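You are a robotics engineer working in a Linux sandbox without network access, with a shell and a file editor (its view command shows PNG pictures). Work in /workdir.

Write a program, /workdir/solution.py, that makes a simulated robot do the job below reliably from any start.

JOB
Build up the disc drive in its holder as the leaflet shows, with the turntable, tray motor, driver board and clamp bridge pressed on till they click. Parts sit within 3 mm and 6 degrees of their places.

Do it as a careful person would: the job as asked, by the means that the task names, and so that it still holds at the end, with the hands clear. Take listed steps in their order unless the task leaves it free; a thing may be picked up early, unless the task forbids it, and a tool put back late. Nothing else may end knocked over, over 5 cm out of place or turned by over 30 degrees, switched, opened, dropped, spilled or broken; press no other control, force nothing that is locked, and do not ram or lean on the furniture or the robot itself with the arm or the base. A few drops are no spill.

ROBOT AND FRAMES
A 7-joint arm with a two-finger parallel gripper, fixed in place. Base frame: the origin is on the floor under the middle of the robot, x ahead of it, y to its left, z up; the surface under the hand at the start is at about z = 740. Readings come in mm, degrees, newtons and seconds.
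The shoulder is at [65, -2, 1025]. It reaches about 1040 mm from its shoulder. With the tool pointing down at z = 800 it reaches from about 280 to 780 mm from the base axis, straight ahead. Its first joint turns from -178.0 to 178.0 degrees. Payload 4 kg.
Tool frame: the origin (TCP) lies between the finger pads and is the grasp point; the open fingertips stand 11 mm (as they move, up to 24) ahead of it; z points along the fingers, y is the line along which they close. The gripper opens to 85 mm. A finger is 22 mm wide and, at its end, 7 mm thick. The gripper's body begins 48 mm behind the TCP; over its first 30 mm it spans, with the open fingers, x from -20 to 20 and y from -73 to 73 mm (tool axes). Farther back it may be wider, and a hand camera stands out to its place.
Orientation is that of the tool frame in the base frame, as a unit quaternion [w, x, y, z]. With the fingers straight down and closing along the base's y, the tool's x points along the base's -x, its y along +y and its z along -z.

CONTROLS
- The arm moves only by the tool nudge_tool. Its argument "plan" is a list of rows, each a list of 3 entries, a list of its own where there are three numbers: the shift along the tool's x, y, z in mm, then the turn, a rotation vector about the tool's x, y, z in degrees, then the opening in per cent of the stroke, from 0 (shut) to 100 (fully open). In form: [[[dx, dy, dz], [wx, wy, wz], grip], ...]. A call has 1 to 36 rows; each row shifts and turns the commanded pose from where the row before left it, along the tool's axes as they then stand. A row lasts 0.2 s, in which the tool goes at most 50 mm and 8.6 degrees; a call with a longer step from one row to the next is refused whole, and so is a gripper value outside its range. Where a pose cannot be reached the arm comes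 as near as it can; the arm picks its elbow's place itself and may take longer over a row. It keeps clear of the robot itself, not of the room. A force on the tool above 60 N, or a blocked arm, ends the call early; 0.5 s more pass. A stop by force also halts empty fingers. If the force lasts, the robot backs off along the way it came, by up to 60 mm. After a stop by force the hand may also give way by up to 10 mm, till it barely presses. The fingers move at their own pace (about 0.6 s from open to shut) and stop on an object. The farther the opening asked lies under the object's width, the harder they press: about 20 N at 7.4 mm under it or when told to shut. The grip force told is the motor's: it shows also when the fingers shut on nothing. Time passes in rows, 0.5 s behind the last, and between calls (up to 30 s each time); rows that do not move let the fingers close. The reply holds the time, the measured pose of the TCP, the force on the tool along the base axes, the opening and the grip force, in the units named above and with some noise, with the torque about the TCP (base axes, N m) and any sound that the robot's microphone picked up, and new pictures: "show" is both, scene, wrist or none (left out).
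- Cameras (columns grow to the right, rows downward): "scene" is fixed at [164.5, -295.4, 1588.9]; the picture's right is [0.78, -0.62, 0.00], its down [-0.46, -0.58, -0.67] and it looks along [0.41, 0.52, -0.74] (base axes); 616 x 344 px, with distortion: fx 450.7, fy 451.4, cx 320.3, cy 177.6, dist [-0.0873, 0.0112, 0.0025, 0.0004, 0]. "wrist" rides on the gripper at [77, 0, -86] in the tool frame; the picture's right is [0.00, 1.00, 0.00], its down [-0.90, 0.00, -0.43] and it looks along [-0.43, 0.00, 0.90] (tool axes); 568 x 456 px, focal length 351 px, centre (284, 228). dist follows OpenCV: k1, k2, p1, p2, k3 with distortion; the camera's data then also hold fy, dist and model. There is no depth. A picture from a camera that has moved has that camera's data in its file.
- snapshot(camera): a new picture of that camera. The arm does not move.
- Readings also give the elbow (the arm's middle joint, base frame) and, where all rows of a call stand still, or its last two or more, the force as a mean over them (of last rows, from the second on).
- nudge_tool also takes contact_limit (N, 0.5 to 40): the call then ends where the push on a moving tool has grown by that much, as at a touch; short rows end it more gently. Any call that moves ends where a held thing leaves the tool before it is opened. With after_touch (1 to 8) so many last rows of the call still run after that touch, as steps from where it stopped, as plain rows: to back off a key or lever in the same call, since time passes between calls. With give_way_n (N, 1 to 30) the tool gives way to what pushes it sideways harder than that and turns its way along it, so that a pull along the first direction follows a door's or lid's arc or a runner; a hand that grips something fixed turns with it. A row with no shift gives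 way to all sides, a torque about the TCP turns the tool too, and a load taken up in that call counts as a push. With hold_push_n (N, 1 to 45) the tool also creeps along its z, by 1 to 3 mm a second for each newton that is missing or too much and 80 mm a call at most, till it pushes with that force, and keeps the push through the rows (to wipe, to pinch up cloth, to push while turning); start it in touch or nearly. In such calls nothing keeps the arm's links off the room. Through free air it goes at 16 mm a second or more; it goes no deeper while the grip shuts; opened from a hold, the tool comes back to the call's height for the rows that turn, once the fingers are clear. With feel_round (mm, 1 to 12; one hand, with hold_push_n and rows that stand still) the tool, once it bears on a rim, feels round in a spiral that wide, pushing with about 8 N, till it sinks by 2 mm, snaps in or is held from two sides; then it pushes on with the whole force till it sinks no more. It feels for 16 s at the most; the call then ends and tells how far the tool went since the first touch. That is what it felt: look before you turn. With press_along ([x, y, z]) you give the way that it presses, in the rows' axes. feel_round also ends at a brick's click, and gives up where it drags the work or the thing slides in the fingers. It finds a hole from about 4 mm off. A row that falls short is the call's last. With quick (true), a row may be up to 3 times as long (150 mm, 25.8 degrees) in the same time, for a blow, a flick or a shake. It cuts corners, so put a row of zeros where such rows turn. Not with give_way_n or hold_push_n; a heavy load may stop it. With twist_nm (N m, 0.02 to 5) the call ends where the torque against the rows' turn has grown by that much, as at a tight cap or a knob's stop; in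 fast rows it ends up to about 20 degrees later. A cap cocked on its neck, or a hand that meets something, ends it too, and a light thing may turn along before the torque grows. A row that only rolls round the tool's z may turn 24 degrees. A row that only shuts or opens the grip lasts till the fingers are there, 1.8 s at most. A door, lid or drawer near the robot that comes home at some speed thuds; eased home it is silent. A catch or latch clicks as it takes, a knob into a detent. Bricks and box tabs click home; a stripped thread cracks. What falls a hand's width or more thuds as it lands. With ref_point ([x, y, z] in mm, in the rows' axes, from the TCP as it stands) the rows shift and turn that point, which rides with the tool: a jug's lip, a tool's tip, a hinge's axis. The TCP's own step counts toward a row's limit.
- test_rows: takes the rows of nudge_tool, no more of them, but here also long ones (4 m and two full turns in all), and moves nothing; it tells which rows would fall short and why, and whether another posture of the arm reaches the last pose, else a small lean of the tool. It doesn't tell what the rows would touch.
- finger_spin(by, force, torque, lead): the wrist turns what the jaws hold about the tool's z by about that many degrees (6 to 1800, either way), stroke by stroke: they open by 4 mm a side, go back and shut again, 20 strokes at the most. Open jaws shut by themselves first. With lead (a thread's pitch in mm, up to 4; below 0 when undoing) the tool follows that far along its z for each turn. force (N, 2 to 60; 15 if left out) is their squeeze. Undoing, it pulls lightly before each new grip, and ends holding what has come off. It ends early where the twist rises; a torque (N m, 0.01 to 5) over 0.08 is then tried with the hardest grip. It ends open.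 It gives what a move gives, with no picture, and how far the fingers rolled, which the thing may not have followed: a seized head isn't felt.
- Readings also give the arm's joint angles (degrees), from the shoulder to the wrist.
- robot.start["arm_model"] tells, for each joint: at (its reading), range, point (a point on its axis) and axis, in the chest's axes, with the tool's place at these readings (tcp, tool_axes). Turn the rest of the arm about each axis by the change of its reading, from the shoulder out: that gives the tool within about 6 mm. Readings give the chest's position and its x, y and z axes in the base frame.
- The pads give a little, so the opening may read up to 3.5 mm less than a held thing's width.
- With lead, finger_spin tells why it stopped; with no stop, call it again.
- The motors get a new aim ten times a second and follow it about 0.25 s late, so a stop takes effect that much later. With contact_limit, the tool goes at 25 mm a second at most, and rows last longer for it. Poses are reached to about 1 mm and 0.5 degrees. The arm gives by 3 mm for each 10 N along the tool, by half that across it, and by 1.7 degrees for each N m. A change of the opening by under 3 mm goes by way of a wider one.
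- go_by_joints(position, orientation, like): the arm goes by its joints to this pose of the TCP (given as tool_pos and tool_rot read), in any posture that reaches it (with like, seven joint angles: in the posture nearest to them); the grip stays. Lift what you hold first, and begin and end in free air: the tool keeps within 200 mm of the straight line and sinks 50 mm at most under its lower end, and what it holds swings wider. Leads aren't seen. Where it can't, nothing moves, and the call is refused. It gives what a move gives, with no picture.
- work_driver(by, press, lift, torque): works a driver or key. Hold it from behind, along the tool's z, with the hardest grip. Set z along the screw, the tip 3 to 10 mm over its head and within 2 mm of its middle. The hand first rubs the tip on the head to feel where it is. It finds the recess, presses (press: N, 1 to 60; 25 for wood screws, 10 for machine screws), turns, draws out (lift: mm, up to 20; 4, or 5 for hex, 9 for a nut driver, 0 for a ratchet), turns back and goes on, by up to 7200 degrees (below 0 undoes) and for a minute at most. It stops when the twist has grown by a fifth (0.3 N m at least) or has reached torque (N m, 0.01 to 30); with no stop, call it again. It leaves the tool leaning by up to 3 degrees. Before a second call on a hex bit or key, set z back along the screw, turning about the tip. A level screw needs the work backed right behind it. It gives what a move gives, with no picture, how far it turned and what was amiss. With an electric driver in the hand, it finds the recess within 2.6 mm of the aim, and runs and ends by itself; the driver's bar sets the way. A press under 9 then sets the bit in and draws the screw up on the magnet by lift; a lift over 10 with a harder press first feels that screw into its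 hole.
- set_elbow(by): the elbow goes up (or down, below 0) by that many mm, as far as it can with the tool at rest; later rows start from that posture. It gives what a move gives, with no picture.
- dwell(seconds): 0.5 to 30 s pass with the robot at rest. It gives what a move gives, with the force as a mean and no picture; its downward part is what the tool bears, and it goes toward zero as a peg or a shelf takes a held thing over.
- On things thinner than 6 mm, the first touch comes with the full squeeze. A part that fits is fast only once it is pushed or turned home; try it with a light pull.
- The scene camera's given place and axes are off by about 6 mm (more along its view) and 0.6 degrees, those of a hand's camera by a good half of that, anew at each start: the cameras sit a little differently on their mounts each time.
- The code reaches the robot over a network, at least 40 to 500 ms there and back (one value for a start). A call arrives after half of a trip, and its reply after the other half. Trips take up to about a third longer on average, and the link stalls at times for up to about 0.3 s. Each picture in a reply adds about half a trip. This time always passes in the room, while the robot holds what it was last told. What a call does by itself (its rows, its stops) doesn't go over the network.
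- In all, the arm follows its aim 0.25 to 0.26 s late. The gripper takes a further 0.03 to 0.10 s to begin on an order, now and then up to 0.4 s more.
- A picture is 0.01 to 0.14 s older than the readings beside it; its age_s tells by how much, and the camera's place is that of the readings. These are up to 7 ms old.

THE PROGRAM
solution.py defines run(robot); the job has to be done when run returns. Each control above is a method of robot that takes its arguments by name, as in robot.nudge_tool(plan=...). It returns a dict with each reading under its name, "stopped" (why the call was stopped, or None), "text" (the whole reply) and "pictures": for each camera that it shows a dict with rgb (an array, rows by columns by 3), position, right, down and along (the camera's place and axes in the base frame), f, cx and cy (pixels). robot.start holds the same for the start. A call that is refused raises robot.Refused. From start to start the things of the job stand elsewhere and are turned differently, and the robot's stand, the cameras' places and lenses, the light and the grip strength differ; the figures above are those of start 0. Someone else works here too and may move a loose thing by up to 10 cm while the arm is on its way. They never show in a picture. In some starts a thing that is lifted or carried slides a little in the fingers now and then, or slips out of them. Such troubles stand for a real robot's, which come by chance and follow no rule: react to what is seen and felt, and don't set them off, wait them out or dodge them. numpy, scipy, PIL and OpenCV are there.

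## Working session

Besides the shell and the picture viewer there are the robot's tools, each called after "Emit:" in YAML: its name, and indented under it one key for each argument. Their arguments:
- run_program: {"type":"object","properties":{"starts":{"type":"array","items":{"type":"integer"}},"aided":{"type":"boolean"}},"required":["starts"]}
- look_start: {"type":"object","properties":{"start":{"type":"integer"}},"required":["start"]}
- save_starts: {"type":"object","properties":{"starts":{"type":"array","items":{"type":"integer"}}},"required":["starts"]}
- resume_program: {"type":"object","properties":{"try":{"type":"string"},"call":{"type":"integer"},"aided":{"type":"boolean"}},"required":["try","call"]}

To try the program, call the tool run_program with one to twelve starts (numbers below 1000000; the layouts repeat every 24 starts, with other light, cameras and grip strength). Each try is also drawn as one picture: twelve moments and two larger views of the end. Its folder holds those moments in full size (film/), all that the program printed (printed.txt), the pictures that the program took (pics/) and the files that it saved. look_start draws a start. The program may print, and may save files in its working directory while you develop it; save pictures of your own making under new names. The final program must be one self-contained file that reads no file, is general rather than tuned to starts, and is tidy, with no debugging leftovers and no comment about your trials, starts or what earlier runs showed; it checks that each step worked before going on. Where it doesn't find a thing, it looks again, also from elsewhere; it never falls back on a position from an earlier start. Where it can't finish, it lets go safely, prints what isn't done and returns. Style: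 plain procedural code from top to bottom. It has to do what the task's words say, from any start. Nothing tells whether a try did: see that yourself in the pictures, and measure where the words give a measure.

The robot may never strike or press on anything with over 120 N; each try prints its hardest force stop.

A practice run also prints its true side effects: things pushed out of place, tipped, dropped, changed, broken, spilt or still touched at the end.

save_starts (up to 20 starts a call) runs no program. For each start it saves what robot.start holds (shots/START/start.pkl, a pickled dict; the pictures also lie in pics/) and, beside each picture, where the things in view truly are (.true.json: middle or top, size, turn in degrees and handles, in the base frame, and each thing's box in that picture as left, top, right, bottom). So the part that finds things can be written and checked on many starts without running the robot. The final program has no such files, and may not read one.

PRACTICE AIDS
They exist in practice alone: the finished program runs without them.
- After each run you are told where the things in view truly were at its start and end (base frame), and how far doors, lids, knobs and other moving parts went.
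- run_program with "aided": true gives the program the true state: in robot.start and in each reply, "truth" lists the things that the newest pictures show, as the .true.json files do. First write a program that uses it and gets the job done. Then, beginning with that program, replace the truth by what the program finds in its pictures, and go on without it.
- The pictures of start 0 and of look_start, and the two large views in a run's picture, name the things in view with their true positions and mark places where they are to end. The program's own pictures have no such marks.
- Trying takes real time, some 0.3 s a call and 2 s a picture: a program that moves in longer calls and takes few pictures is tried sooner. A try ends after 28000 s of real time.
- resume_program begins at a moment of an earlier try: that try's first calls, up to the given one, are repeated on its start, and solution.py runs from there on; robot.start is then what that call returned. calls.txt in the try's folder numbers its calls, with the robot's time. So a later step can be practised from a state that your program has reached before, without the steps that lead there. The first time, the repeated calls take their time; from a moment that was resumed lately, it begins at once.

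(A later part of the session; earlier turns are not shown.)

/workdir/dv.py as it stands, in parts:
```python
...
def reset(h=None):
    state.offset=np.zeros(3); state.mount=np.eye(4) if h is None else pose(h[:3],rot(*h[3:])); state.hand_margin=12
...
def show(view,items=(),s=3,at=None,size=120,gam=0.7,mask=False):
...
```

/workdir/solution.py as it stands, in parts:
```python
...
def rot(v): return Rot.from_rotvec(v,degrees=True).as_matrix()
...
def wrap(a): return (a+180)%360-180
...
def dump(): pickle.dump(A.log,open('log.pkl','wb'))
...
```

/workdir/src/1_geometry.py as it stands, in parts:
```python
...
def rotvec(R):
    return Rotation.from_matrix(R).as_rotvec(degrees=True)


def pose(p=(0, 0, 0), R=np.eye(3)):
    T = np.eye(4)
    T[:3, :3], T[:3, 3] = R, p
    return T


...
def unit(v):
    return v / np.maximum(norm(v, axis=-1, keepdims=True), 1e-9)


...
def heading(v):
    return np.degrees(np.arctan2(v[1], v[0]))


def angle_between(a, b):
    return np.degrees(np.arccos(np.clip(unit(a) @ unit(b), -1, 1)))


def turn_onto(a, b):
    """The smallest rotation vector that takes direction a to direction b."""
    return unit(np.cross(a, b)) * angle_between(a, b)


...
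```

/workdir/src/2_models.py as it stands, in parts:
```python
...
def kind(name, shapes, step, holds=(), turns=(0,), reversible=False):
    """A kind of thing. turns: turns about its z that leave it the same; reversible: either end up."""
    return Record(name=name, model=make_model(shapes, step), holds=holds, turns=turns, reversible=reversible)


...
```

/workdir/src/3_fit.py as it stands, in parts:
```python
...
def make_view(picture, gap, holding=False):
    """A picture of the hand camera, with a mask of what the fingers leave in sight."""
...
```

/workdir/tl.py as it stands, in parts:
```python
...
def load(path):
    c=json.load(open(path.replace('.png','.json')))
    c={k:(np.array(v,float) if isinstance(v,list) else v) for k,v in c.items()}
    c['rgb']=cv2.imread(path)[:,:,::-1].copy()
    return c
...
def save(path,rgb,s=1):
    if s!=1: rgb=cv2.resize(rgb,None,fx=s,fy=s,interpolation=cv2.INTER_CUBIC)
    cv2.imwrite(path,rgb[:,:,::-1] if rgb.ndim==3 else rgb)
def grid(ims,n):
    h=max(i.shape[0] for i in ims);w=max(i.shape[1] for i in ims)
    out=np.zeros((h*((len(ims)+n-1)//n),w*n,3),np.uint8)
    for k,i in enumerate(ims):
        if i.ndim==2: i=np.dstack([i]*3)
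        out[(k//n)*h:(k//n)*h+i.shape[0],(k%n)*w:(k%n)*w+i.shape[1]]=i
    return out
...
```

```bash
cd /workdir; cat > t2.py <<'E'
import json,numpy as np
for s in range(20):
    th={}
    L=json.load(open(f'shots/{s}/pics/000_scene.true.json'))['things']
    if s==12: print([(t['name'],t['centre'],t['size'],t['yaw']) for t in L[15:]])
    fr=[t for t in L if 'frame' in t['name']][0]
    P=[t for t in L[:15] if not any(k in t['name'] for k in('frame','holder','parts'))]
    c=np.array([t['centre'] for t in P]);r=np.array([max(t['size'][:2])/2 for t in P])
    D=np.linalg.norm(c[:,None,:2]-c[None,:,:2],axis=2)-r[:,None]-r[None]+np.eye(len(P))*999
    i,j=np.unravel_index(D.argmin(),D.shape)
    far=[(t['name'][:9],int(t['centre'][0]-fr['centre'][0]),int(t['centre'][1]-fr['centre'][1])) for t in P if t['centre'][0]>fr['centre'][0]+165]
    near=[(t['name'][:9],int(t['centre'][0]-fr['centre'][0]),int(t['centre'][1]-fr['centre'][1]),t['foot_top_z'][0]) for t in P if abs(t['centre'][0]-fr['centre'][0])<125 and abs(t['centre'][1]-fr['centre'][1])<110]
    print(s,len(P),fr['centre'][:2],'gap %.0f'%D.min(),P[i]['name'][:8],P[j]['name'][:8],'FAR',far,'NEAR',near)
E
python3 t2.py
python3 -c "
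from tl import *
save('v/a.png',grid([cv2.imread(f'shots/{s}/pics/000_scene.png')[:,:,::-1] for s in (1,4,8,9,13,16)],2))"
```

```text
Traceback (most recent call last):
  File "/workdir/t2.py", line 6, in <module>
    fr=[t for t in L if 'frame' in t['name']][0]
       ~~~~~~~~~~~~~~~~~~~~~~~~~~~~~~~~~~~~~~^^^
IndexError: list index out of range
```

View /workdir/v/a.png

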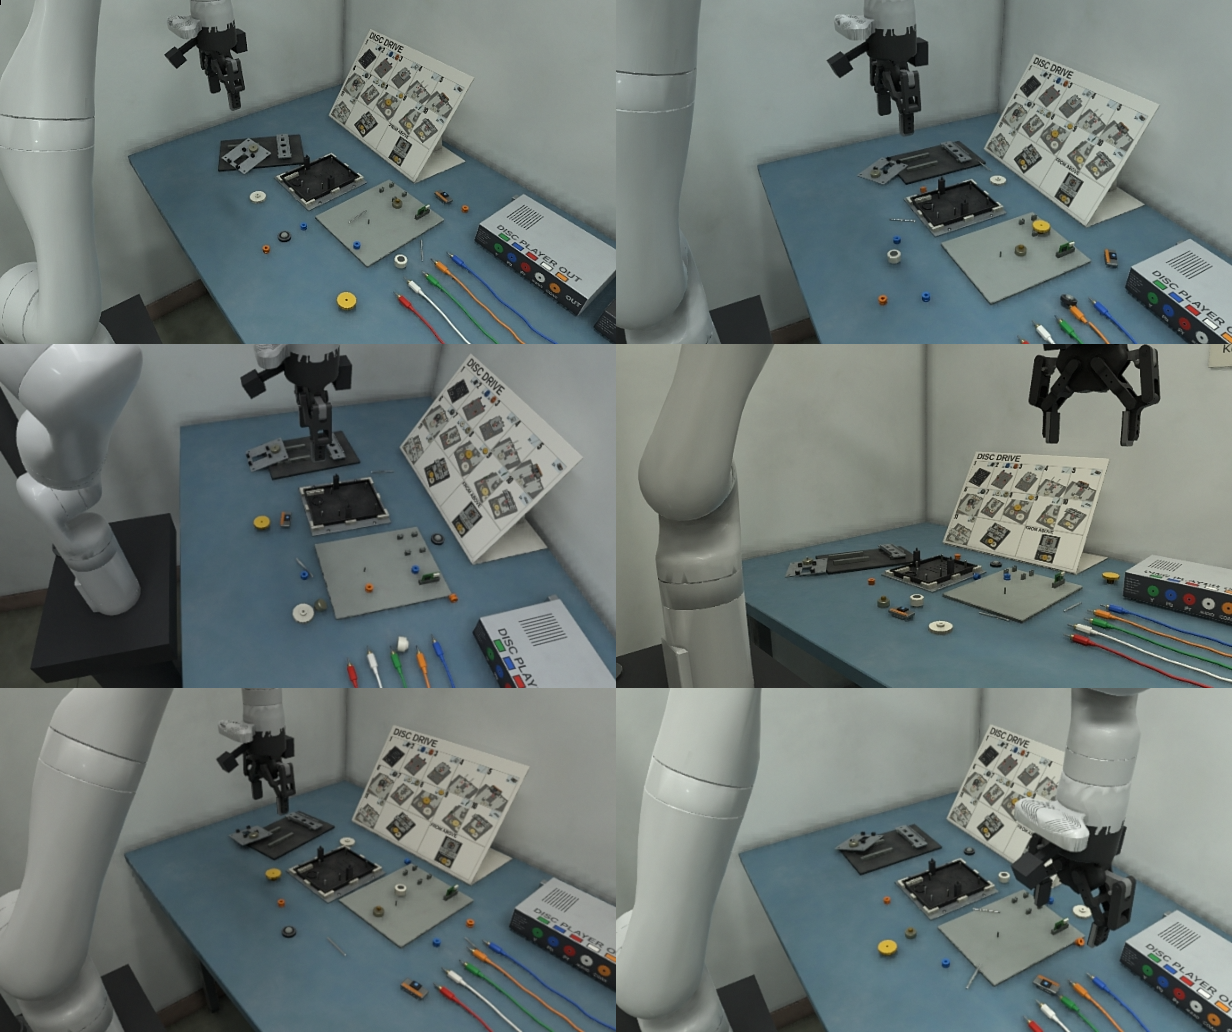

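```bash
cd /workdir; cat > t2.py <<'E'
import json,numpy as np
for s in range(20):
    L=json.load(open(f'shots/{s}/pics/000_scene.true.json'))['things']
    if s==12: print([(t['name'],t['centre'],t['size'],t['yaw']) for t in L[15:]])
    fr=[t for t in L if 'holder' in t['name'] or 'frame' in t['name']]
    if not fr: print(s,[t['name'] for t in L]);continue
    fr=fr[0]
    P=[t for t in L[:15] if not any(k in t['name'] for k in('frame','holder','parts'))]
    c=np.array([t['centre'] for t in P]);r=np.array([max(t['size'][:2])/2 for t in P])
    D=np.linalg.norm(c[:,None,:2]-c[None,:,:2],axis=2)-r[:,None]-r[None]+np.eye(len(P))*999
    i,j=np.unravel_index(D.argmin(),D.shape)
    far=[(t['name'][:9],int(t['centre'][0]-fr['centre'][0]),int(t['centre'][1]-fr['centre'][1])) for t in P if t['centre'][0]>fr['centre'][0]+165]
    near=[(t['name'][:9],int(t['centre'][0]-fr['centre'][0]),int(t['centre'][1]-fr['centre'][1]),t['foot_top_z'][0]) for t in P if abs(t['centre'][0]-fr['centre'][0])<125 and abs(t['centre'][1]-fr['centre'][1])<110]
    print(s,len(P),fr['centre'][:2],'gap %.0f'%D.min(),P[i]['name'][:8],P[j]['name'][:8],'FAR',far,'NEAR',near)
E
python3 t2.py | cut -c1-900; head -c 3000 runs/008_start6/printed.txt; tail -n 5 runs/008_start6/calls.txt
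```

```text
0 ['orange damper', 'orange damper', 'blue damper', 'blue damper', 'motor deck', 'guide rod', 'guide rod', 'laser sled', 'large gear', 'double gear', 'disc clamper', 'turntable', 'tray motor', 'driver board', 'clamp bridge']
1 15 [670.0, 300.0] gap -1 motor de clamp br FAR [('orange da', 214, -304), ('laser sle', 205, -243)] NEAR []
2 ['orange damper', 'orange damper', 'blue damper', 'blue damper', 'motor deck', 'guide rod', 'guide rod', 'laser sled', 'large gear', 'double gear', 'disc clamper', 'turntable', 'tray motor', 'driver board', 'clamp bridge', 'red plug']
3 ['orange damper', 'orange damper', 'blue damper', 'blue damper', 'motor deck', 'guide rod', 'guide rod', 'laser sled', 'large gear', 'double gear', 'disc clamper', 'turntable', 'tray motor', 'driver board', 'clamp bridge', 'parts board']
4 15 [620.0, 300.0] gap 5 guide ro clamp br FAR [('laser sle', 185, -313)] NEAR [('orange da', -36, 91, 739.0)]
5 ['orange damper', 'orange damper', 'blue damper', 'blue damper', 'motor deck', 'guide rod', 'guide rod', 'laser sled', 'large gear', 'double gear', 'disc clamper', 'turntable', 'tray motor', 'driver board', 'clamp bridge', 'orange plug']
6 15 [570.0, 250.0] gap -0 motor de clamp br FAR [('orange da', 294, -211), ('double ge', 175, -191)] NEAR []
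7 ['orange damper', 'orange damper', 'blue damper', 'blue damper', 'motor deck', 'guide rod', 'guide rod', 'laser sled', 'large gear', 'double gear', 'disc clamper', 'turntable', 'tray motor', 'driver board', 'clamp bridge', 'parts board']
8 ['orange damper', 'orange damper', 'blue damper', 'blue damper', 'motor deck', 'guide rod', 'guide rod', 'laser sled', 'large gear', 'double gear', 'disc clamper', 'turntable', 'tray motor', 'driver board', 'clamp bridge', 'parts board']
9 ['orange damper', 'orange damper', 'blue damper', 'blue damper', 'motor deck', 'guide rod', 'guide rod', 'laser sled', 'large gear', 'double gear', 'disc clamper', 'turntable', 'tray motor', 'driver board', 'clamp bridge', 'red plug']
10 15 [570.0, 250.0] gap 11 blue dam guide ro FAR [('guide rod', 179, -77)] NEAR [('orange da', -121, -66, 740.0)]
11 ['orange damper', 'orange damper', 'blue damper', 'blue damper', 'motor deck', 'guide rod', 'guide rod', 'laser sled', 'large gear', 'double gear', 'disc clamper', 'turntable', 'tray motor', 'driver board', 'clamp bridge', 'red plug']
[('parts board', [595.0, -55.0, 751.0], [190.0, 240.0, 22.0], -90.0)]
12 ['orange damper', 'orange damper', 'blue damper', 'blue damper', 'motor deck', 'guide rod', 'guide rod', 'laser sled', 'large gear', 'double gear', 'disc clamper', 'turntable', 'tray motor', 'driver board', 'clamp bridge', 'parts board']
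13 15 [670.0, 200.0] gap 30 orange d guide ro FAR [('blue damp', 168, -85)] NEAR [('large gea', 118, 89, 740.0)]
14 ['orange damper', 'orange damper', 'blue damper', 'motor deck', 'guide rod', 'guide rod', 'laser sled', 'large gear', 'double gear', 'disc clamper', 'turntable', 'tray motor', 'driver board', 'clamp bridge', 'red plug', 'white plug']
15 15 [570.0, 100.0] gap -23 blue dam guide ro FAR [('orange da', 168, -82), ('laser sle', 166, -145), ('large gea', 268, -283), ('double ge', 196, -302)] NEAR []
16 ['orange damper', 'orange damper', 'blue damper', 'blue damper', 'motor deck', 'guide rod', 'guide rod', 'laser sled', 'large gear', 'double gear', 'disc clamper', 'turntable', 'tray motor', 'driver board', 'clamp bridge', 'red plug']
17 ['orange damper', 'orange damper', 'blue damper', 'blue damper', 'motor deck', 'guide rod', 'guide rod', 'laser sled', 'large gear', 'double gear', 'disc clamper', 'turntable', 'tray motor', 'driver board', 'red plug', 'white plug']
18 ['orange damper', 'orange damper', 'blue damper', 'motor deck', 'guide rod', 'guide rod', 'laser sled', 'large gear', 'double gear', 'disc clamper', 'turntable', 'tray motor', 'driver board', 'clamp bridge', 'parts board', 'white plug']
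19 ['orange damper', 'orange damper', 'blue damper', 'blue damper', 'motor deck', 'guide rod', 'guide rod', 'laser sled', 'large gear', 'double gear', 'disc clamper', 'turntable', 'tray motor', 'driver board', 'clamp bridge', 'parts board']
[61.0, 50.8, 41.8, 61.5, -31.5, 78.1, -70.8] -> [45.4, 46.9, 5.2, 60.4, -3.5, 73.1, -87.3] 27.4
SHORT None ['out of reach, approached as far as the arm can: row 2 (row 2: joint 4 at its end (1 is at the shoulder); short by 6.0 mm and 5.0 degrees)']
SHORT None ['out of reach, approached as far as the arm can: row 4 (row 4: joint 4 at its end (1 is at the shoulder); short by 8.0 mm and 7.0 degrees)']
SHORT None ['out of reach, approached as far as the arm can: row 5 (row 5: joint 4 at its end (1 is at the shoulder); short by 4.0 mm and 4.0 degrees)']
SHORT None ['out of reach, approached as far as the arm can: row 7 (row 7: joint 4 at its end (1 is at the shoulder); short by 5.0 mm and 6.0 degrees)']
SHORT None ['out of reach, approached as far as the arm can: row 6 (row 6: joint 4 at its end (1 is at the shoulder); short by 4.0 mm and 6.0 degrees)']
SHORT None ['out of reach, approached as far as the arm can: row 7 (row 7: joint 4 at its end (1 is at the shoulder); short by 5.0 mm and 5.0 degrees)']
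{'deck': 1, 'bridge': 7, 'motor': 13, 'sled': 19, 'clamper': 25, 'double': 31, 'turntable': 37, 'gear': 43} 157.06340909004211 227.0
62 212.6 s nudge_tool
63 217.9 s nudge_tool
64 220.5 s nudge_tool
65 224.3 s nudge_tool
66 227.0 s nudge_tool
```

```bash
cd /workdir; cat > src/4_motion.py <<'E'
# ---------------------------------------------------------------- moving the arm

SHOULDER = np.array([65.0, 0.0, 1025.0])
UPPER_ARM, FOREARM, HAND = 421.0, 314.0, 310.0
ROW_SHIFT, ROW_TURN, ROWS_PER_CALL = 48.0, 8.3, 36


class Trouble(Exception):
    """A step did not go as planned."""


def tool_turn(psi, pitch=0.0, roll=0.0):
    """The tool pointing down with its camera side at heading psi; pitch lifts the camera side."""
    return rot(z=psi) @ rot(y=-pitch) @ rot(x=roll) @ DOWNWARD


def split_turn(T):
    """A tool pose's heading, and its lean from straight down as a rotation vector."""
    lean = turn_onto(-UP, T[:3, 2])
    return heading(rot(*-lean) @ T[:3, 0]), lean


def wrist_of(T):
    return T[:3, 3] - HAND * T[:3, 2] - SHOULDER


def last_joint(T):
    """About the angle of the last joint at a tool pose."""
    return wrap(split_turn(T)[0] - heading(wrist_of(T)))


def reachable(T):
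    """Whether the arm reaches a tool pose with its elbow up and room to spare in its joints."""
    wrist = wrist_of(T)
    far = norm(wrist)
    if not 275 < far < UPPER_ARM + FOREARM - 12 or np.hypot(*wrist[:2]) < 130 or abs(last_joint(T)) > 150:
        return False
    ahead = (far ** 2 + UPPER_ARM ** 2 - FOREARM ** 2) / (2 * far)
    elbow = unit(wrist) * ahead + unit(UP - wrist * wrist[2] / far ** 2) * np.sqrt(UPPER_ARM ** 2 - ahead ** 2)
    return angle_between(wrist - elbow, T[:3, 2]) < 108


def note(reading):
    w, x, y, z = reading['tool_rot']
    state.reading = reading
    state.tool = pose(reading['tool_pos'], Rotation.from_quat([x, y, z, w]).as_matrix())


def poses_between(start, goal, shift):
    """Row by row from one pose to another, the way round that keeps the last joint within its range."""
    (psi, lean), (_, goal_lean) = split_turn(start), split_turn(goal)
    turn = last_joint(goal) - last_joint(start) + wrap(heading(wrist_of(goal)) - heading(wrist_of(start)))
    way = goal[:3, 3] - start[:3, 3]
    n = int(np.ceil(max(1, norm(way) / shift, 1.1 * np.hypot(turn, norm(goal_lean - lean)) / ROW_TURN)))
    return [pose(start[:3, 3] + t * way, rot(*lean + t * (goal_lean - lean)) @ tool_turn(psi + t * turn))
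            for t in np.arange(1, n + 1) / n]


def nudge(rows, **options):
    note(state.robot.nudge_tool(plan=rows, **options))
    state.sounds += state.reading['text']


def move(*goals, gap=None, shift=ROW_SHIFT, rest=0, picture=False, **options):
    """Takes the tool through poses in straight lines. Gives False if a touch or the arm's reach ends it early."""
    state.gap = state.gap if gap is None else float(np.clip(gap, 0, STROKE))
    poses = [state.tool]
    for goal in goals:
        poses += poses_between(poses[-1], goal, shift)
    poses += [poses[-1]] * rest
    steps = [inv(a) @ b for a, b in zip(poses, poses[1:])]
    rows = [[s[:3, 3].tolist(), rotvec(s[:3, :3]).tolist(), 100 * state.gap / STROKE] for s in steps]
    for first in range(0, len(rows), ROWS_PER_CALL):
        if picture and first + ROWS_PER_CALL >= len(rows):
            options['show'] = 'wrist'
        nudge(rows[first:first + ROWS_PER_CALL], **options)
        if state.reading['stopped'] or 'out of reach' in state.reading['text']:
            return False
    return True


def raise_elbow():
    """Turning the tool swings the elbow aside; this sets it upright again."""
    if abs(state.reading['joint angles'][2]) > 20:
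        note(state.robot.set_elbow(by=200))


def camera_over(target, height, aside=0.0):
    """A tool pose with the camera `height` over a point and looking at it, from as straight above as the arm allows."""
    psi = heading(target - SHOULDER)
    for pitch in (25, 15, 33, 5, 41, -5, -15, 49):
        camera = pose(R=tool_turn(psi, pitch) @ CAMERA_IN_TOOL[:3, :3])
        sight = camera[:3, :3] @ [0, -0.15, 1]
        camera[:3, 3] = target + sight * height / sight[2] + aside * camera[:3, 0]
        T = camera @ inv(CAMERA_IN_TOOL)
        if reachable(T):
            break
    return T
E
cat > old/d1.py <<'E'
import pickle
def run(robot):
    state.robot=robot; state.gap=85; state.sounds=''; note(robot.start)
    log=[];truth={}
    def keep(tag):
        r=state.reading
        if 'wrist' not in r.get('pictures',{}): print('nopic',tag,r['text'][-300:]);return
        d={k:v for k,v in r.items() if k!='pictures'}; d['cam']=r['pictures']['wrist']; d['tag']=tag; log.append(d)
        for t in r['truth'] if isinstance(r['truth'],list) else r['truth']['things']: truth[t['name'],tuple(np.round(np.array(t['centre'])/8))]=t
    keep('start')
    k=0
    for x in (420,610,780):
        for y in (-170,40,250,460)[::1 if k%2==0 else -1]:
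            T=camera_over(np.array([x,y,740.]),320)
            if not move(T,rest=1,picture=True): print('short',x,y,state.reading['text'][-200:])
            keep('survey')
        k+=1
        raise_elbow()
    fr=[t for t in truth.values() if 'holder' in t['name'] or 'frame' in t['name']]
    print(fr[:2],len(truth))
    c=np.array(fr[0]['centre'][:2]+[748.]); az=heading(c-SHOULDER)
    for psi,pitch,d in ((0,25,230),(0,0,200),(-90,0,200),(-90,30,200),(90,30,200),(90,0,200)):
        cam=pose(R=tool_turn(az+psi,pitch)@CAMERA_IN_TOOL[:3,:3]); s=cam[:3,:3]@[0,-0.25,1]; cam[:3,3]=c+s*d/s[2]
        T=cam@inv(CAMERA_IN_TOOL)
        if not move(T,rest=1,picture=True): print('short',psi,pitch,reachable(T),state.reading['text'][-200:])
        keep('frame')
    print(state.reading['joint angles'],state.reading['time']); raise_elbow(); print(state.reading['joint angles'],state.reading['time'])
    names=[s.kind.name for s in STEPS]
    parts=[]
    for t in truth.values():
        if t['name'] in names and not any(p['name']==t['name'] and norm(np.subtract(p['centre'],t['centre']))<10 for p in parts): parts.append(t)
    while parts:
        t=min(parts,key=lambda t:norm(t['centre']-state.tool[:3,3]));parts.remove(t)
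        for a in (-55,55):
            T=camera_over(np.array(t['centre']),190,a)
            if not move(T,rest=1,picture=True): print('short',t['name'],reachable(T),state.reading['text'][-200:])
            keep(t)
        raise_elbow()
    print(state.reading['time'],len(log))
    for d in log:
        d['cam']=dict(d['cam']); d['cam']['rgb']=np.asarray(d['cam']['rgb'],np.uint8)
    pickle.dump((log,list(truth.values())),open('log.pkl','wb'))
E
cat > mk.sh <<'E'
#!/bin/bash
cat src/[0-9]*.py "$@" > solution.py
E
./mk.sh old/d1.py; df -h . | tail -1; python3 -c "
from dv import *
for x in (420,610,780):
  for y in (-170,40,250,460):
    T=camera_over(np.array([x,y,740.]),320);print(x,y,reachable(T),T[:3,3],angle_between(T[:3,2],-UP).round())
"
```

```text
/dev/vda        252G  1.6G   80G   2% /
420 -170 True [ 349.12 -136.06  949.52] 25.0
420 40 True [379.14  35.4  957.  ] 15.0
420 250 True [355.75 204.75 949.52] 25.0
420 460 True [371.99 397.78 949.52] 25.0
610 -170 True [ 534.98 -146.6   949.52] 25.0
610 40 True [531.62  34.25 949.52] 25.0
610 250 True [538.57 217.23 949.52] 25.0
610 460 True [549.94 409.31 949.52] 25.0
780 -170 True [ 703.54 -151.82  949.52] 25.0
780 40 True [701.53  35.61 949.52] 25.0
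780 250 True [705.82 224.06 949.52] 25.0
780 460 True [713.91 417.48 949.52] 25.0
```

Emit:
run_program:
  starts: [12,8]
  aided: true

```text
start 12: the program crashed; ended at 17 s after 15 calls; force stops 0; side effects: none; picture: runs/009_start12/film.png
truly, at the start (base frame, mm): orange damper middle [403.0, 167.0, 745.0], turned 129.0 degrees; orange damper middle [431.0, -136.0, 745.0], turned 29.0 degrees; blue damper middle [437.0, 322.0, 745.0], turned 115.0 degrees; blue damper middle [768.0, -84.0, 745.0], turned -175.0 degrees; motor deck middle [574.0, 417.0, 759.0], turned -127.0 degrees; guide rod middle [744.0, -50.0, 742.0], turned -157.0 degrees; guide rod middle [733.0, -187.0, 742.0], turned 102.0 degrees; laser sled middle [422.0, 39.0, 748.0], turned 139.0 degrees; large gear middle [728.0, 92.0, 746.0], turned 71.0 degrees; double gear middle [638.0, -18.0, 757.0], turned 57.0 degrees; disc clamper middle [655.0, -198.0, 749.0], turned 50.0 degrees; turntable middle [398.0, -222.0, 746.0], turned -77.0 degrees; tray motor middle [497.0, 21.0, 757.0], turned -75.0 degrees; driver board middle [680.0, -112.0, 762.0], turned -90.0 degrees; clamp bridge middle [683.0, 332.0, 762.0], turned -85.0 degrees; parts board middle [595.0, -55.0, 751.0], turned -90.0 degrees
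truly, at the end (base frame, mm): orange damper middle [403.0, 167.0, 745.0], turned 129.0 degrees; orange damper middle [431.0, -136.0, 745.0], turned 29.0 degrees; blue damper middle [437.0, 322.0, 745.0], turned 115.0 degrees; blue damper middle [768.0, -84.0, 745.0], turned -175.0 degrees; motor deck middle [574.0, 417.0, 759.0], turned -127.0 degrees; guide rod middle [744.0, -50.0, 742.0], turned -157.0 degrees; guide rod middle [733.0, -187.0, 742.0], turned 102.0 degrees; laser sled middle [422.0, 39.0, 748.0], turned 139.0 degrees; double gear middle [638.0, -18.0, 757.0], turned 57.0 degrees; disc clamper middle [655.0, -198.0, 749.0], turned 50.0 degrees; turntable middle [398.0, -222.0, 746.0], turned -77.0 degrees; tray motor middle [497.0, 21.0, 757.0], turned -75.0 degrees; driver board middle [680.0, -112.0, 762.0], turned -90.0 degrees; clamp bridge middle [683.0, 332.0, 762.0], turned -85.0 degrees; parts board middle [595.0, -55.0, 751.0], turned -90.0 degrees; red plug middle [475.0, -256.0, 746.0], turned 90.0 degrees
a turn about the tool's z of: [360.0, 0.0]
chest position: [-0.1, -0.1, 1024.9]
chest axes: [[1.0, 0.0, 0.0], [0.0, 1.0, 0.0], [0.0, 0.0, 1.0]]
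short 420 460 houlder); short by 16.0 mm and 6.0 degrees)
joints allow a turn about the tool's z of: [360.0, 0.0]
chest position: [-0.1, -0.1, 1024.9]
chest axes: [[1.0, 0.0, 0.0], [0.0, 1.0, 0.0], [0.0, 0.0, 1.0]]
short 610 460 houlder); short by 18.0 mm and 6.0 degrees)
joints allow a turn about the tool's z of: [360.0, 0.0]
chest position: [-0.1, -0.1, 1024.9]
chest axes: [[1.0, 0.0, 0.0], [0.0, 1.0, 0.0], [0.0, 0.0, 1.0]]
short 610 250 houlder); short by 14.0 mm and 6.0 degrees)
joints allow a turn about the tool's z of: [360.0, 0.0]
chest position: [-0.1, -0.1, 1024.9]
chest axes: [[1.0, 0.0, 0.0], [0.0, 1.0, 0.0], [0.0, 0.0, 1.0]]
short 610 40 houlder); short by 10.0 mm and 7.0 degrees)
joints allow a turn about the tool's z of: [360.0, 0.0]
chest position: [-0.1, -0.1, 1024.9]
chest axes: [[1.0, 0.0, 0.0], [0.0, 1.0, 0.0], [0.0, 0.0, 1.0]]
short 610 -170 houlder); short by 13.0 mm and 7.0 degrees)
joints allow a turn about the tool's z of: [360.0, 0.0]
chest position: [-0.1, -0.1, 1024.9]
chest axes: [[1.0, 0.0, 0.0], [0.0, 1.0, 0.0], [0.0, 0.0, 1.0]]
short 780 -170 houlder); short by 26.0 mm and 7.0 degrees)
joints allow a turn about the tool's z of: [360.0, 0.0]
chest position: [-0.1, -0.1, 1024.9]
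chest axes: [[1.0, 0.0, 0.0], [0.0, 1.0, 0.0], [0.0, 0.0, 1.0]]
short 780 40 houlder); short by 20.0 mm and 7.0 degrees)
joints allow a turn about the tool's z of: [360.0, 0.0]
chest position: [-0.1, -0.1, 1024.9]
chest axes: [[1.0, 0.0, 0.0], [0.0, 1.0, 0.0], [0.0, 0.0, 1.0]]
short 780 250 houlder); short by 22.0 mm and 7.0 degrees)
joints allow a turn about the tool's z of: [360.0, 0.0]
chest position: [-0.1, -0.1, 1024.9]
chest axes: [[1.0, 0.0, 0.0], [0.0, 1.0, 0.0], [0.0, 0.0, 1.0]]
short 780 460 houlder); short by 25.0 mm and 6.0 degrees)
joints allow a turn about the tool's z of: [360.0, 0.0]
chest position: [-0.1, -0.1, 1024.9]
chest axes: [[1.0, 0.0, 0.0], [0.0, 1.0, 0.0], [0.0, 0.0, 1.0]]
[] 17
Traceback (most recent call last):
  File "solution.py", line 558, in run
    c=np.array(fr[0]['centre'][:2]+[748.]); az=heading(c-SHOULDER)
               ~~^^^
IndexError: list index out of range

start 8: the program crashed; ended at 19 s after 15 calls; force stops 0; side effects: none; picture: runs/009_start8/film.png
truly, at the start (base frame, mm): orange damper middle [555.0, -101.0, 753.0], turned -96.0 degrees; orange damper middle [713.0, -158.0, 747.0], turned 179.0 degrees; blue damper middle [437.0, -36.0, 745.0], turned 73.0 degrees; blue damper middle [662.0, -79.0, 753.0], turned 12.0 degrees; motor deck middle [415.0, 370.0, 762.0], turned 93.0 degrees; guide rod middle [703.0, 246.0, 742.0], turned -99.0 degrees; guide rod middle [442.0, -14.0, 742.0], turned -157.0 degrees; laser sled middle [428.0, 127.0, 747.0], turned 75.0 degrees; large gear middle [417.0, -122.0, 746.0], turned 127.0 degrees; double gear middle [372.0, 122.0, 749.0], turned 86.0 degrees; disc clamper middle [578.0, -231.0, 753.0], turned -114.0 degrees; turntable middle [747.0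, -4.0, 746.0], turned 163.0 degrees; tray motor middle [450.0, -116.0, 750.0], turned -34.0 degrees; driver board middle [680.0, -112.0, 762.0], turned -90.0 degrees; clamp bridge middle [597.0, 365.0, 762.0], turned -86.0 degrees; parts board middle [595.0, -55.0, 751.0], turned -90.0 degrees
truly, at the end (base frame, mm): orange damper middle [555.0, -101.0, 753.0], turned -96.0 degrees; orange damper middle [713.0, -158.0, 747.0], turned 179.0 degrees; blue damper middle [437.0, -36.0, 745.0], turned 73.0 degrees; blue damper middle [662.0, -79.0, 753.0], turned 12.0 degrees; motor deck middle [415.0, 370.0, 762.0], turned 93.0 degrees; guide rod middle [703.0, 246.0, 742.0], turned -99.0 degrees; guide rod middle [442.0, -14.0, 742.0], turned -157.0 degrees; laser sled middle [428.0, 127.0, 747.0], turned 75.0 degrees; large gear middle [417.0, -122.0, 746.0], turned 127.0 degrees; double gear middle [372.0, 122.0, 749.0], turned 86.0 degrees; disc clamper middle [578.0, -231.0, 753.0], turned -114.0 degrees; turntable middle [747.0, -4.0, 746.0], turned 163.0 degrees; tray motor middle [450.0, -116.0, 750.0], turned -34.0 degrees; driver board middle [680.0, -112.0, 762.0], turned -90.0 degrees; clamp bridge middle [597.0, 365.0, 762.0], turned -86.0 degrees; parts board middle [595.0, -55.0, 751.0], turned -90.0 degrees
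w a turn about the tool's z of: [360.0, 0.0]
chest position: [0.2, 0.1, 1024.8]
chest axes: [[1.0, 0.0, 0.0], [0.0, 1.0, 0.0], [0.0, 0.0, 1.0]]
short 420 460  shoulder); short by 15.0 mm and 6.0 degrees)
joints allow a turn about the tool's z of: [360.0, 0.0]
chest position: [0.2, 0.1, 1024.8]
chest axes: [[1.0, 0.0, 0.0], [0.0, 1.0, 0.0], [0.0, 0.0, 1.0]]
short 610 460  shoulder); short by 18.0 mm and 6.0 degrees)
joints allow a turn about the tool's z of: [360.0, 0.0]
chest position: [0.2, 0.1, 1024.8]
chest axes: [[1.0, 0.0, 0.0], [0.0, 1.0, 0.0], [0.0, 0.0, 1.0]]
short 610 250  shoulder); short by 14.0 mm and 6.0 degrees)
joints allow a turn about the tool's z of: [360.0, 0.0]
chest position: [0.2, 0.1, 1024.8]
chest axes: [[1.0, 0.0, 0.0], [0.0, 1.0, 0.0], [0.0, 0.0, 1.0]]
short 610 40 e shoulder); short by 9.0 mm and 7.0 degrees)
joints allow a turn about the tool's z of: [360.0, 0.0]
chest position: [0.2, 0.1, 1024.8]
chest axes: [[1.0, 0.0, 0.0], [0.0, 1.0, 0.0], [0.0, 0.0, 1.0]]
short 610 -170  shoulder); short by 13.0 mm and 7.0 degrees)
joints allow a turn about the tool's z of: [360.0, 0.0]
chest position: [0.2, 0.1, 1024.8]
chest axes: [[1.0, 0.0, 0.0], [0.0, 1.0, 0.0], [0.0, 0.0, 1.0]]
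short 780 -170  shoulder); short by 24.0 mm and 7.0 degrees)
joints allow a turn about the tool's z of: [360.0, 0.0]
chest position: [0.2, 0.1, 1024.8]
chest axes: [[1.0, 0.0, 0.0], [0.0, 1.0, 0.0], [0.0, 0.0, 1.0]]
short 780 40  shoulder); short by 20.0 mm and 7.0 degrees)
joints allow a turn about the tool's z of: [360.0, 0.0]
chest position: [0.2, 0.1, 1024.8]
chest axes: [[1.0, 0.0, 0.0], [0.0, 1.0, 0.0], [0.0, 0.0, 1.0]]
short 780 250  shoulder); short by 20.0 mm and 7.0 degrees)
joints allow a turn about the tool's z of: [360.0, 0.0]
chest position: [0.2, 0.1, 1024.8]
chest axes: [[1.0, 0.0, 0.0], [0.0, 1.0, 0.0], [0.0, 0.0, 1.0]]
short 780 460  shoulder); short by 25.0 mm and 6.0 degrees)
joints allow a turn about the tool's z of: [360.0, 0.0]
chest position: [0.2, 0.1, 1024.8]
chest axes: [[1.0, 0.0, 0.0], [0.0, 1.0, 0.0], [0.0, 0.0, 1.0]]
[] 16
Traceback (most recent call last):
  File "solution.py", line 558, in run
    c=np.array(fr[0]['centre'][:2]+[748.]); az=heading(c-SHOULDER)
               ~~^^^
IndexError: list index out of range
```

```bash
cd /workdir; ls runs
```

```text
002_start1
003_start0
004_start0
005_start6
006_start6
007_start6
008_start6
009_start12
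009_start8
```

```bash
cd /workdir; cat > t2.py <<'E'
from dv import *
for s in range(20):
    r=pickle.load(open(f'shots/{s}/start.pkl','rb')); note(r)
    print(s,r['tool_pos'],r['joint angles'],round(last_joint(state.tool)),round(split_turn(state.tool)[0]),round(heading(wrist_of(state.tool))))
print(r['text'], r.keys())
E
python3 t2.py; head -30 runs/009_start12/printed.txt
```

```text
0 [217.3, 405.2, 1086.2] [69.4, 16.8, 1.2, 79.0, -0.4, 84.2, 111.8] 111 180 69
1 [446.4, 309.5, 1051.9] [36.8, 26.0, -2.9, 71.7, 1.3, 82.3, 140.4] 141 180 39
2 [442.2, -126.7, 1062.4] [0.3, 13.2, 24.2, 89.2, -5.5, 78.8, -155.5] -161 180 -19
3 [302.5, 402.0, 991.8] [58.1, 24.4, -0.9, 85.4, 0.4, 70.2, 121.0] 121 -180 59
4 [428.8, 165.6, 1055.1] [-1.6, 16.5, -34.2, 88.4, 9.4, 78.0, 146.5] 156 180 24
5 [562.9, -42.2, 985.3] [17.1, 32.0, 37.2, 79.8, -19.4, 74.7, -159.0] -175 180 -5
6 [364.6, 315.2, 1036.1] [45.7, 18.5, 0.0, 85.9, -0.1, 75.5, 134.3] 134 180 46
7 [460.0, 10.7, 1058.9] [-47.1, 43.2, -95.4, 88.0, 43.2, 95.1, 134.5] 178 180 2
8 [459.7, -18.6, 1073.0] [124.5, -43.4, 79.4, 89.0, 43.1, 97.9, 138.4] -177 180 -3
9 [388.8, -309.4, 1067.9] [-28.3, 19.8, 22.2, 79.2, -7.4, 82.4, -129.7] -136 180 -44
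10 [364.0, 281.0, 999.7] [36.4, 17.3, -8.1, 94.9, 2.6, 67.9, 134.9] 137 180 43
11 [494.1, -123.0, 1028.7] [15.6, 24.5, 47.8, 85.6, -18.3, 77.9, -146.5] -164 180 -16
12 [443.1, -34.8, 1068.4] [118.6, -40.3, 80.5, 92.3, 39.8, 94.3, 142.6] -175 180 -5
13 [501.4, 209.4, 980.7] [1.9, 32.8, -39.1, 81.8, 21.0, 72.8, 137.3] 154 180 26
14 [349.1, -299.5, 1073.4] [-45.8, 14.5, 0.5, 84.5, -0.1, 81.0, -133.7] -133 180 -47
15 [458.3, 40.6, 1067.0] [-42.9, 41.5, -94.1, 86.7, 41.6, 95.1, 132.0] 174 180 6
16 [510.8, -185.4, 1011.0] [1.7, 28.8, 39.4, 80.4, -18.3, 77.3, -141.7] -157 -180 -23
17 [419.0, -4.9, 1077.7] [118.1, -37.4, 77.1, 95.0, 36.4, 93.7, 138.6] -179 180 -1
18 [533.7, -101.1, 980.5] [14.5, 30.7, 43.2, 84.8, -21.5, 73.0, -149.0] -168 180 -12
19 [532.6, -107.3, 990.2] [13.9, 30.3, 43.6, 83.6, -21.2, 74.5, -148.5] -167 180 -13
time: 0.0
tool_pos: [532.6, -107.3, 990.2]
tool_rot: [0.0, 0.0, 1.0, 0.0]
force: [-0.4, -0.2, 0.5]
moment: [0.04, 0.04, 0.02]
finger_gap: 85.3
finger_force: 0.0
joint angles: [13.9, 30.3, 43.6, 83.6, -21.2, 74.5, -148.5]
elbow: [269.1, 45.3, 1386.7]
chest position: [-0.1, -0.0, 1025.0]
chest axes: [[1.0, 0.0004, 0.0], [-0.0004, 1.0, 0.0], [0.0, 0.0, 1.0]] dict_keys(['stopped', 'text', 'time', 'tool_pos', 'tool_rot', 'force', 'moment', 'finger_gap', 'finger_force', 'joint angles', 'elbow', 'chest position', 'chest axes', 'pictures', 'arm_model'])
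short 420 -170 shoulder); short by 8.0 mm and 7.0 degrees)
joints allow a turn about the tool's z of: [360.0, 0.0]
chest position: [-0.1, -0.1, 1024.9]
chest axes: [[1.0, 0.0, 0.0], [0.0, 1.0, 0.0], [0.0, 0.0, 1.0]]
short 420 40 shoulder); short by 6.0 mm and 6.0 degrees)
joints allow a turn about the tool's z of: [360.0, 0.0]
chest position: [-0.1, -0.1, 1024.9]
chest axes: [[1.0, 0.0, 0.0], [0.0, 1.0, 0.0], [0.0, 0.0, 1.0]]
short 420 250 houlder); short by 10.0 mm and 6.0 degrees)
joints allow a turn about the tool's z of: [360.0, 0.0]
chest position: [-0.1, -0.1, 1024.9]
chest axes: [[1.0, 0.0, 0.0], [0.0, 1.0, 0.0], [0.0, 0.0, 1.0]]
short 420 460 houlder); short by 16.0 mm and 6.0 degrees)
joints allow a turn about the tool's z of: [360.0, 0.0]
chest position: [-0.1, -0.1, 1024.9]
chest axes: [[1.0, 0.0, 0.0], [0.0, 1.0, 0.0], [0.0, 0.0, 1.0]]
short 610 460 houlder); short by 18.0 mm and 6.0 degrees)
joints allow a turn about the tool's z of: [360.0, 0.0]
chest position: [-0.1, -0.1, 1024.9]
chest axes: [[1.0, 0.0, 0.0], [0.0, 1.0, 0.0], [0.0, 0.0, 1.0]]
short 610 250 houlder); short by 14.0 mm and 6.0 degrees)
joints allow a turn about the tool's z of: [360.0, 0.0]
chest position: [-0.1, -0.1, 1024.9]
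chest axes: [[1.0, 0.0, 0.0], [0.0, 1.0, 0.0], [0.0, 0.0, 1.0]]
short 610 40 houlder); short by 10.0 mm and 7.0 degrees)
joints allow a turn about the tool's z of: [360.0, 0.0]
chest position: [-0.1, -0.1, 1024.9]
chest axes: [[1.0, 0.0, 0.0], [0.0, 1.0, 0.0], [0.0, 0.0, 1.0]]
short 610 -170 houlder); short by 13.0 mm and 7.0 degrees)
joints allow a turn about the tool's z of: [360.0, 0.0]
```

```bash
cd /workdir; cat runs/009_start12/pics/*wrist.true.json 2>/dev/null | head -c 300; ls runs/009_start12/pics | head; python3 - <<'E'
import re
s=open('src/4_motion.py').read()
s=s.replace('''def raise_elbow():''','''def move_by_joints(goal):
    """Goes to a pose high over the table in the upright posture, whatever the posture before."""
    x, y, z, w = Rotation.from_matrix(goal[:3, :3]).as_quat()
    note(state.robot.go_by_joints(position=goal[:3, 3].tolist(), orientation=[w, x, y, z],
                                  like=[heading(wrist_of(goal)), 10, 0, 100, 0, 50, last_joint(goal)]))


def raise_elbow():''')
open('src/4_motion.py','w').write(s)
s=open('old/d1.py').read()
s=s.replace("    k=0\n","    k=0\n    move_by_joints(camera_over(np.array([420,-170,740.]),320)); print(state.reading['joint angles'],state.reading['time'])\n")
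s=s.replace("""    fr=[t for t in truth.values() if 'holder' in t['name'] or 'frame' in t['name']]
    print(fr[:2],len(truth))
    c=np.array(fr[0]['centre'][:2]+[748.]);""","""    print({t['name'] for t in truth.values()}-{s.kind.name for s in STEPS})
    b=[t for t in truth.values() if 'driver' in t['name']][0]['centre']
    c=np.array([50*round((b[0]-130)/50)+20,50*round((b[1]+262)/50),748.]);""")
s=s.replace("state.reading['text'][-200:]","state.reading['joint angles']").replace("r['text'][-300:]","")
open('old/d1.py','w').write(s)
E
./mk.sh old/d1.py
```

```text
000_scene.json
000_scene.png
000_wrist.json
000_wrist.png
001_wrist.json
001_wrist.png
002_wrist.json
002_wrist.png
003_wrist.json
003_wrist.png
```

Emit:
run_program:
  starts: [12]
  aided: true

```text
start 12: the program ran to its end; ended at 108 s after 51 calls; force stops 0; side effects: none; picture: runs/010_start12/film.png
truly, at the start (base frame, mm): orange damper middle [403.0, 167.0, 745.0], turned 129.0 degrees; orange damper middle [431.0, -136.0, 745.0], turned 29.0 degrees; blue damper middle [437.0, 322.0, 745.0], turned 115.0 degrees; blue damper middle [768.0, -84.0, 745.0], turned -175.0 degrees; motor deck middle [574.0, 417.0, 759.0], turned -127.0 degrees; guide rod middle [744.0, -50.0, 742.0], turned -157.0 degrees; guide rod middle [733.0, -187.0, 742.0], turned 102.0 degrees; laser sled middle [422.0, 39.0, 748.0], turned 139.0 degrees; large gear middle [728.0, 92.0, 746.0], turned 71.0 degrees; double gear middle [638.0, -18.0, 757.0], turned 57.0 degrees; disc clamper middle [655.0, -198.0, 749.0], turned 50.0 degrees; turntable middle [398.0, -222.0, 746.0], turned -77.0 degrees; tray motor middle [497.0, 21.0, 757.0], turned -75.0 degrees; driver board middle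 [680.0, -112.0, 762.0], turned -90.0 degrees; clamp bridge middle [683.0, 332.0, 762.0], turned -85.0 degrees; parts board middle [595.0, -55.0, 751.0], turned -90.0 degrees
truly, at the end (base frame, mm): orange damper middle [403.0, 167.0, 745.0], turned 129.0 degrees; orange damper middle [431.0, -136.0, 745.0], turned 29.0 degrees; blue damper middle [768.0, -84.0, 745.0], turned -175.0 degrees; guide rod middle [744.0, -50.0, 742.0], turned -157.0 degrees; guide rod middle [733.0, -187.0, 742.0], turned 102.0 degrees; laser sled middle [422.0, 39.0, 748.0], turned 139.0 degrees; large gear middle [728.0, 92.0, 746.0], turned 71.0 degrees; double gear middle [638.0, -18.0, 757.0], turned 57.0 degrees; disc clamper middle [655.0, -198.0, 749.0], turned 50.0 degrees; turntable middle [398.0, -222.0, 746.0], turned -77.0 degrees; tray motor middle [497.0, 21.0, 757.0], turned -75.0 degrees; driver board middle [680.0, -112.0, 762.0], turned -90.0 degrees; clamp bridge middle [683.0, 332.0, 762.0], turned -85.0 degrees; drive frame middle [570.0, 150.0, 770.0], turned -90.0 degrees; parts board middle [595.0, -55.0, 751.0], turned -90.0 degrees; parts board middle [618.0, 327.0, 749.0], turned -85.0 degrees
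[-46.4, -5.5, -19.2, 138.1, -5.9, 22.1, 6.0] 8.3
{'drive frame', 'red plug', 'white plug', 'parts board', 'blue plug', 'disc drive leaflet'}
[-8.6, 46.1, -38.1, 82.7, 30.1, 61.6, 70.9] 50.5
[4.7, 40.8, -12.9, 83.4, 9.7, 56.8, 86.4] 52.4
107.7 49
```

```bash
cd /workdir; python3 -c "
from dv import *
L,TR=pickle.load(open('runs/010_start12/log.pkl','rb'))
print([t for t in TR if 'leaf' in t['name'] or 'board' in t['name'] or 'frame' in t['name']])
reset()
V=[make_view(r['cam'],r['finger_gap']) for r in L]
save('v/a.png',grid([show(v,s=0.8,gam=0.8) for v in V[1:19]],4))
"
```

```text
[{'name': 'driver board', 'centre': [680.0, -112.0, 762.0], 'size': [6.0, 36.0, 28.0], 'yaw': -90.0, 'tilt': 1, 'foot_top_z': [748.0, 776.0]}, {'name': 'parts board', 'centre': [595.0, -55.0, 751.0], 'size': [190.0, 240.0, 22.0], 'yaw': -90.0, 'tilt': 0, 'foot_top_z': [740.0, 762.0]}, {'name': 'drive frame', 'centre': [570.0, 150.0, 770.0], 'size': [124.0, 168.0, 50.0], 'yaw': -90.0, 'tilt': 0, 'foot_top_z': [745.0, 795.0]}, {'name': 'parts board', 'centre': [618.0, 327.0, 749.0], 'size': [150.0, 240.0, 18.0], 'yaw': -85.0, 'tilt': 0, 'foot_top_z': [740.0, 758.0]}, {'name': 'disc drive leaflet', 'centre': [879.0, 167.0, 873.0], 'size': [420.0, 193.0, 265.0], 'yaw': -91.0, 'tilt': 0, 'foot_top_z': [740.0, 1005.0]}]
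```

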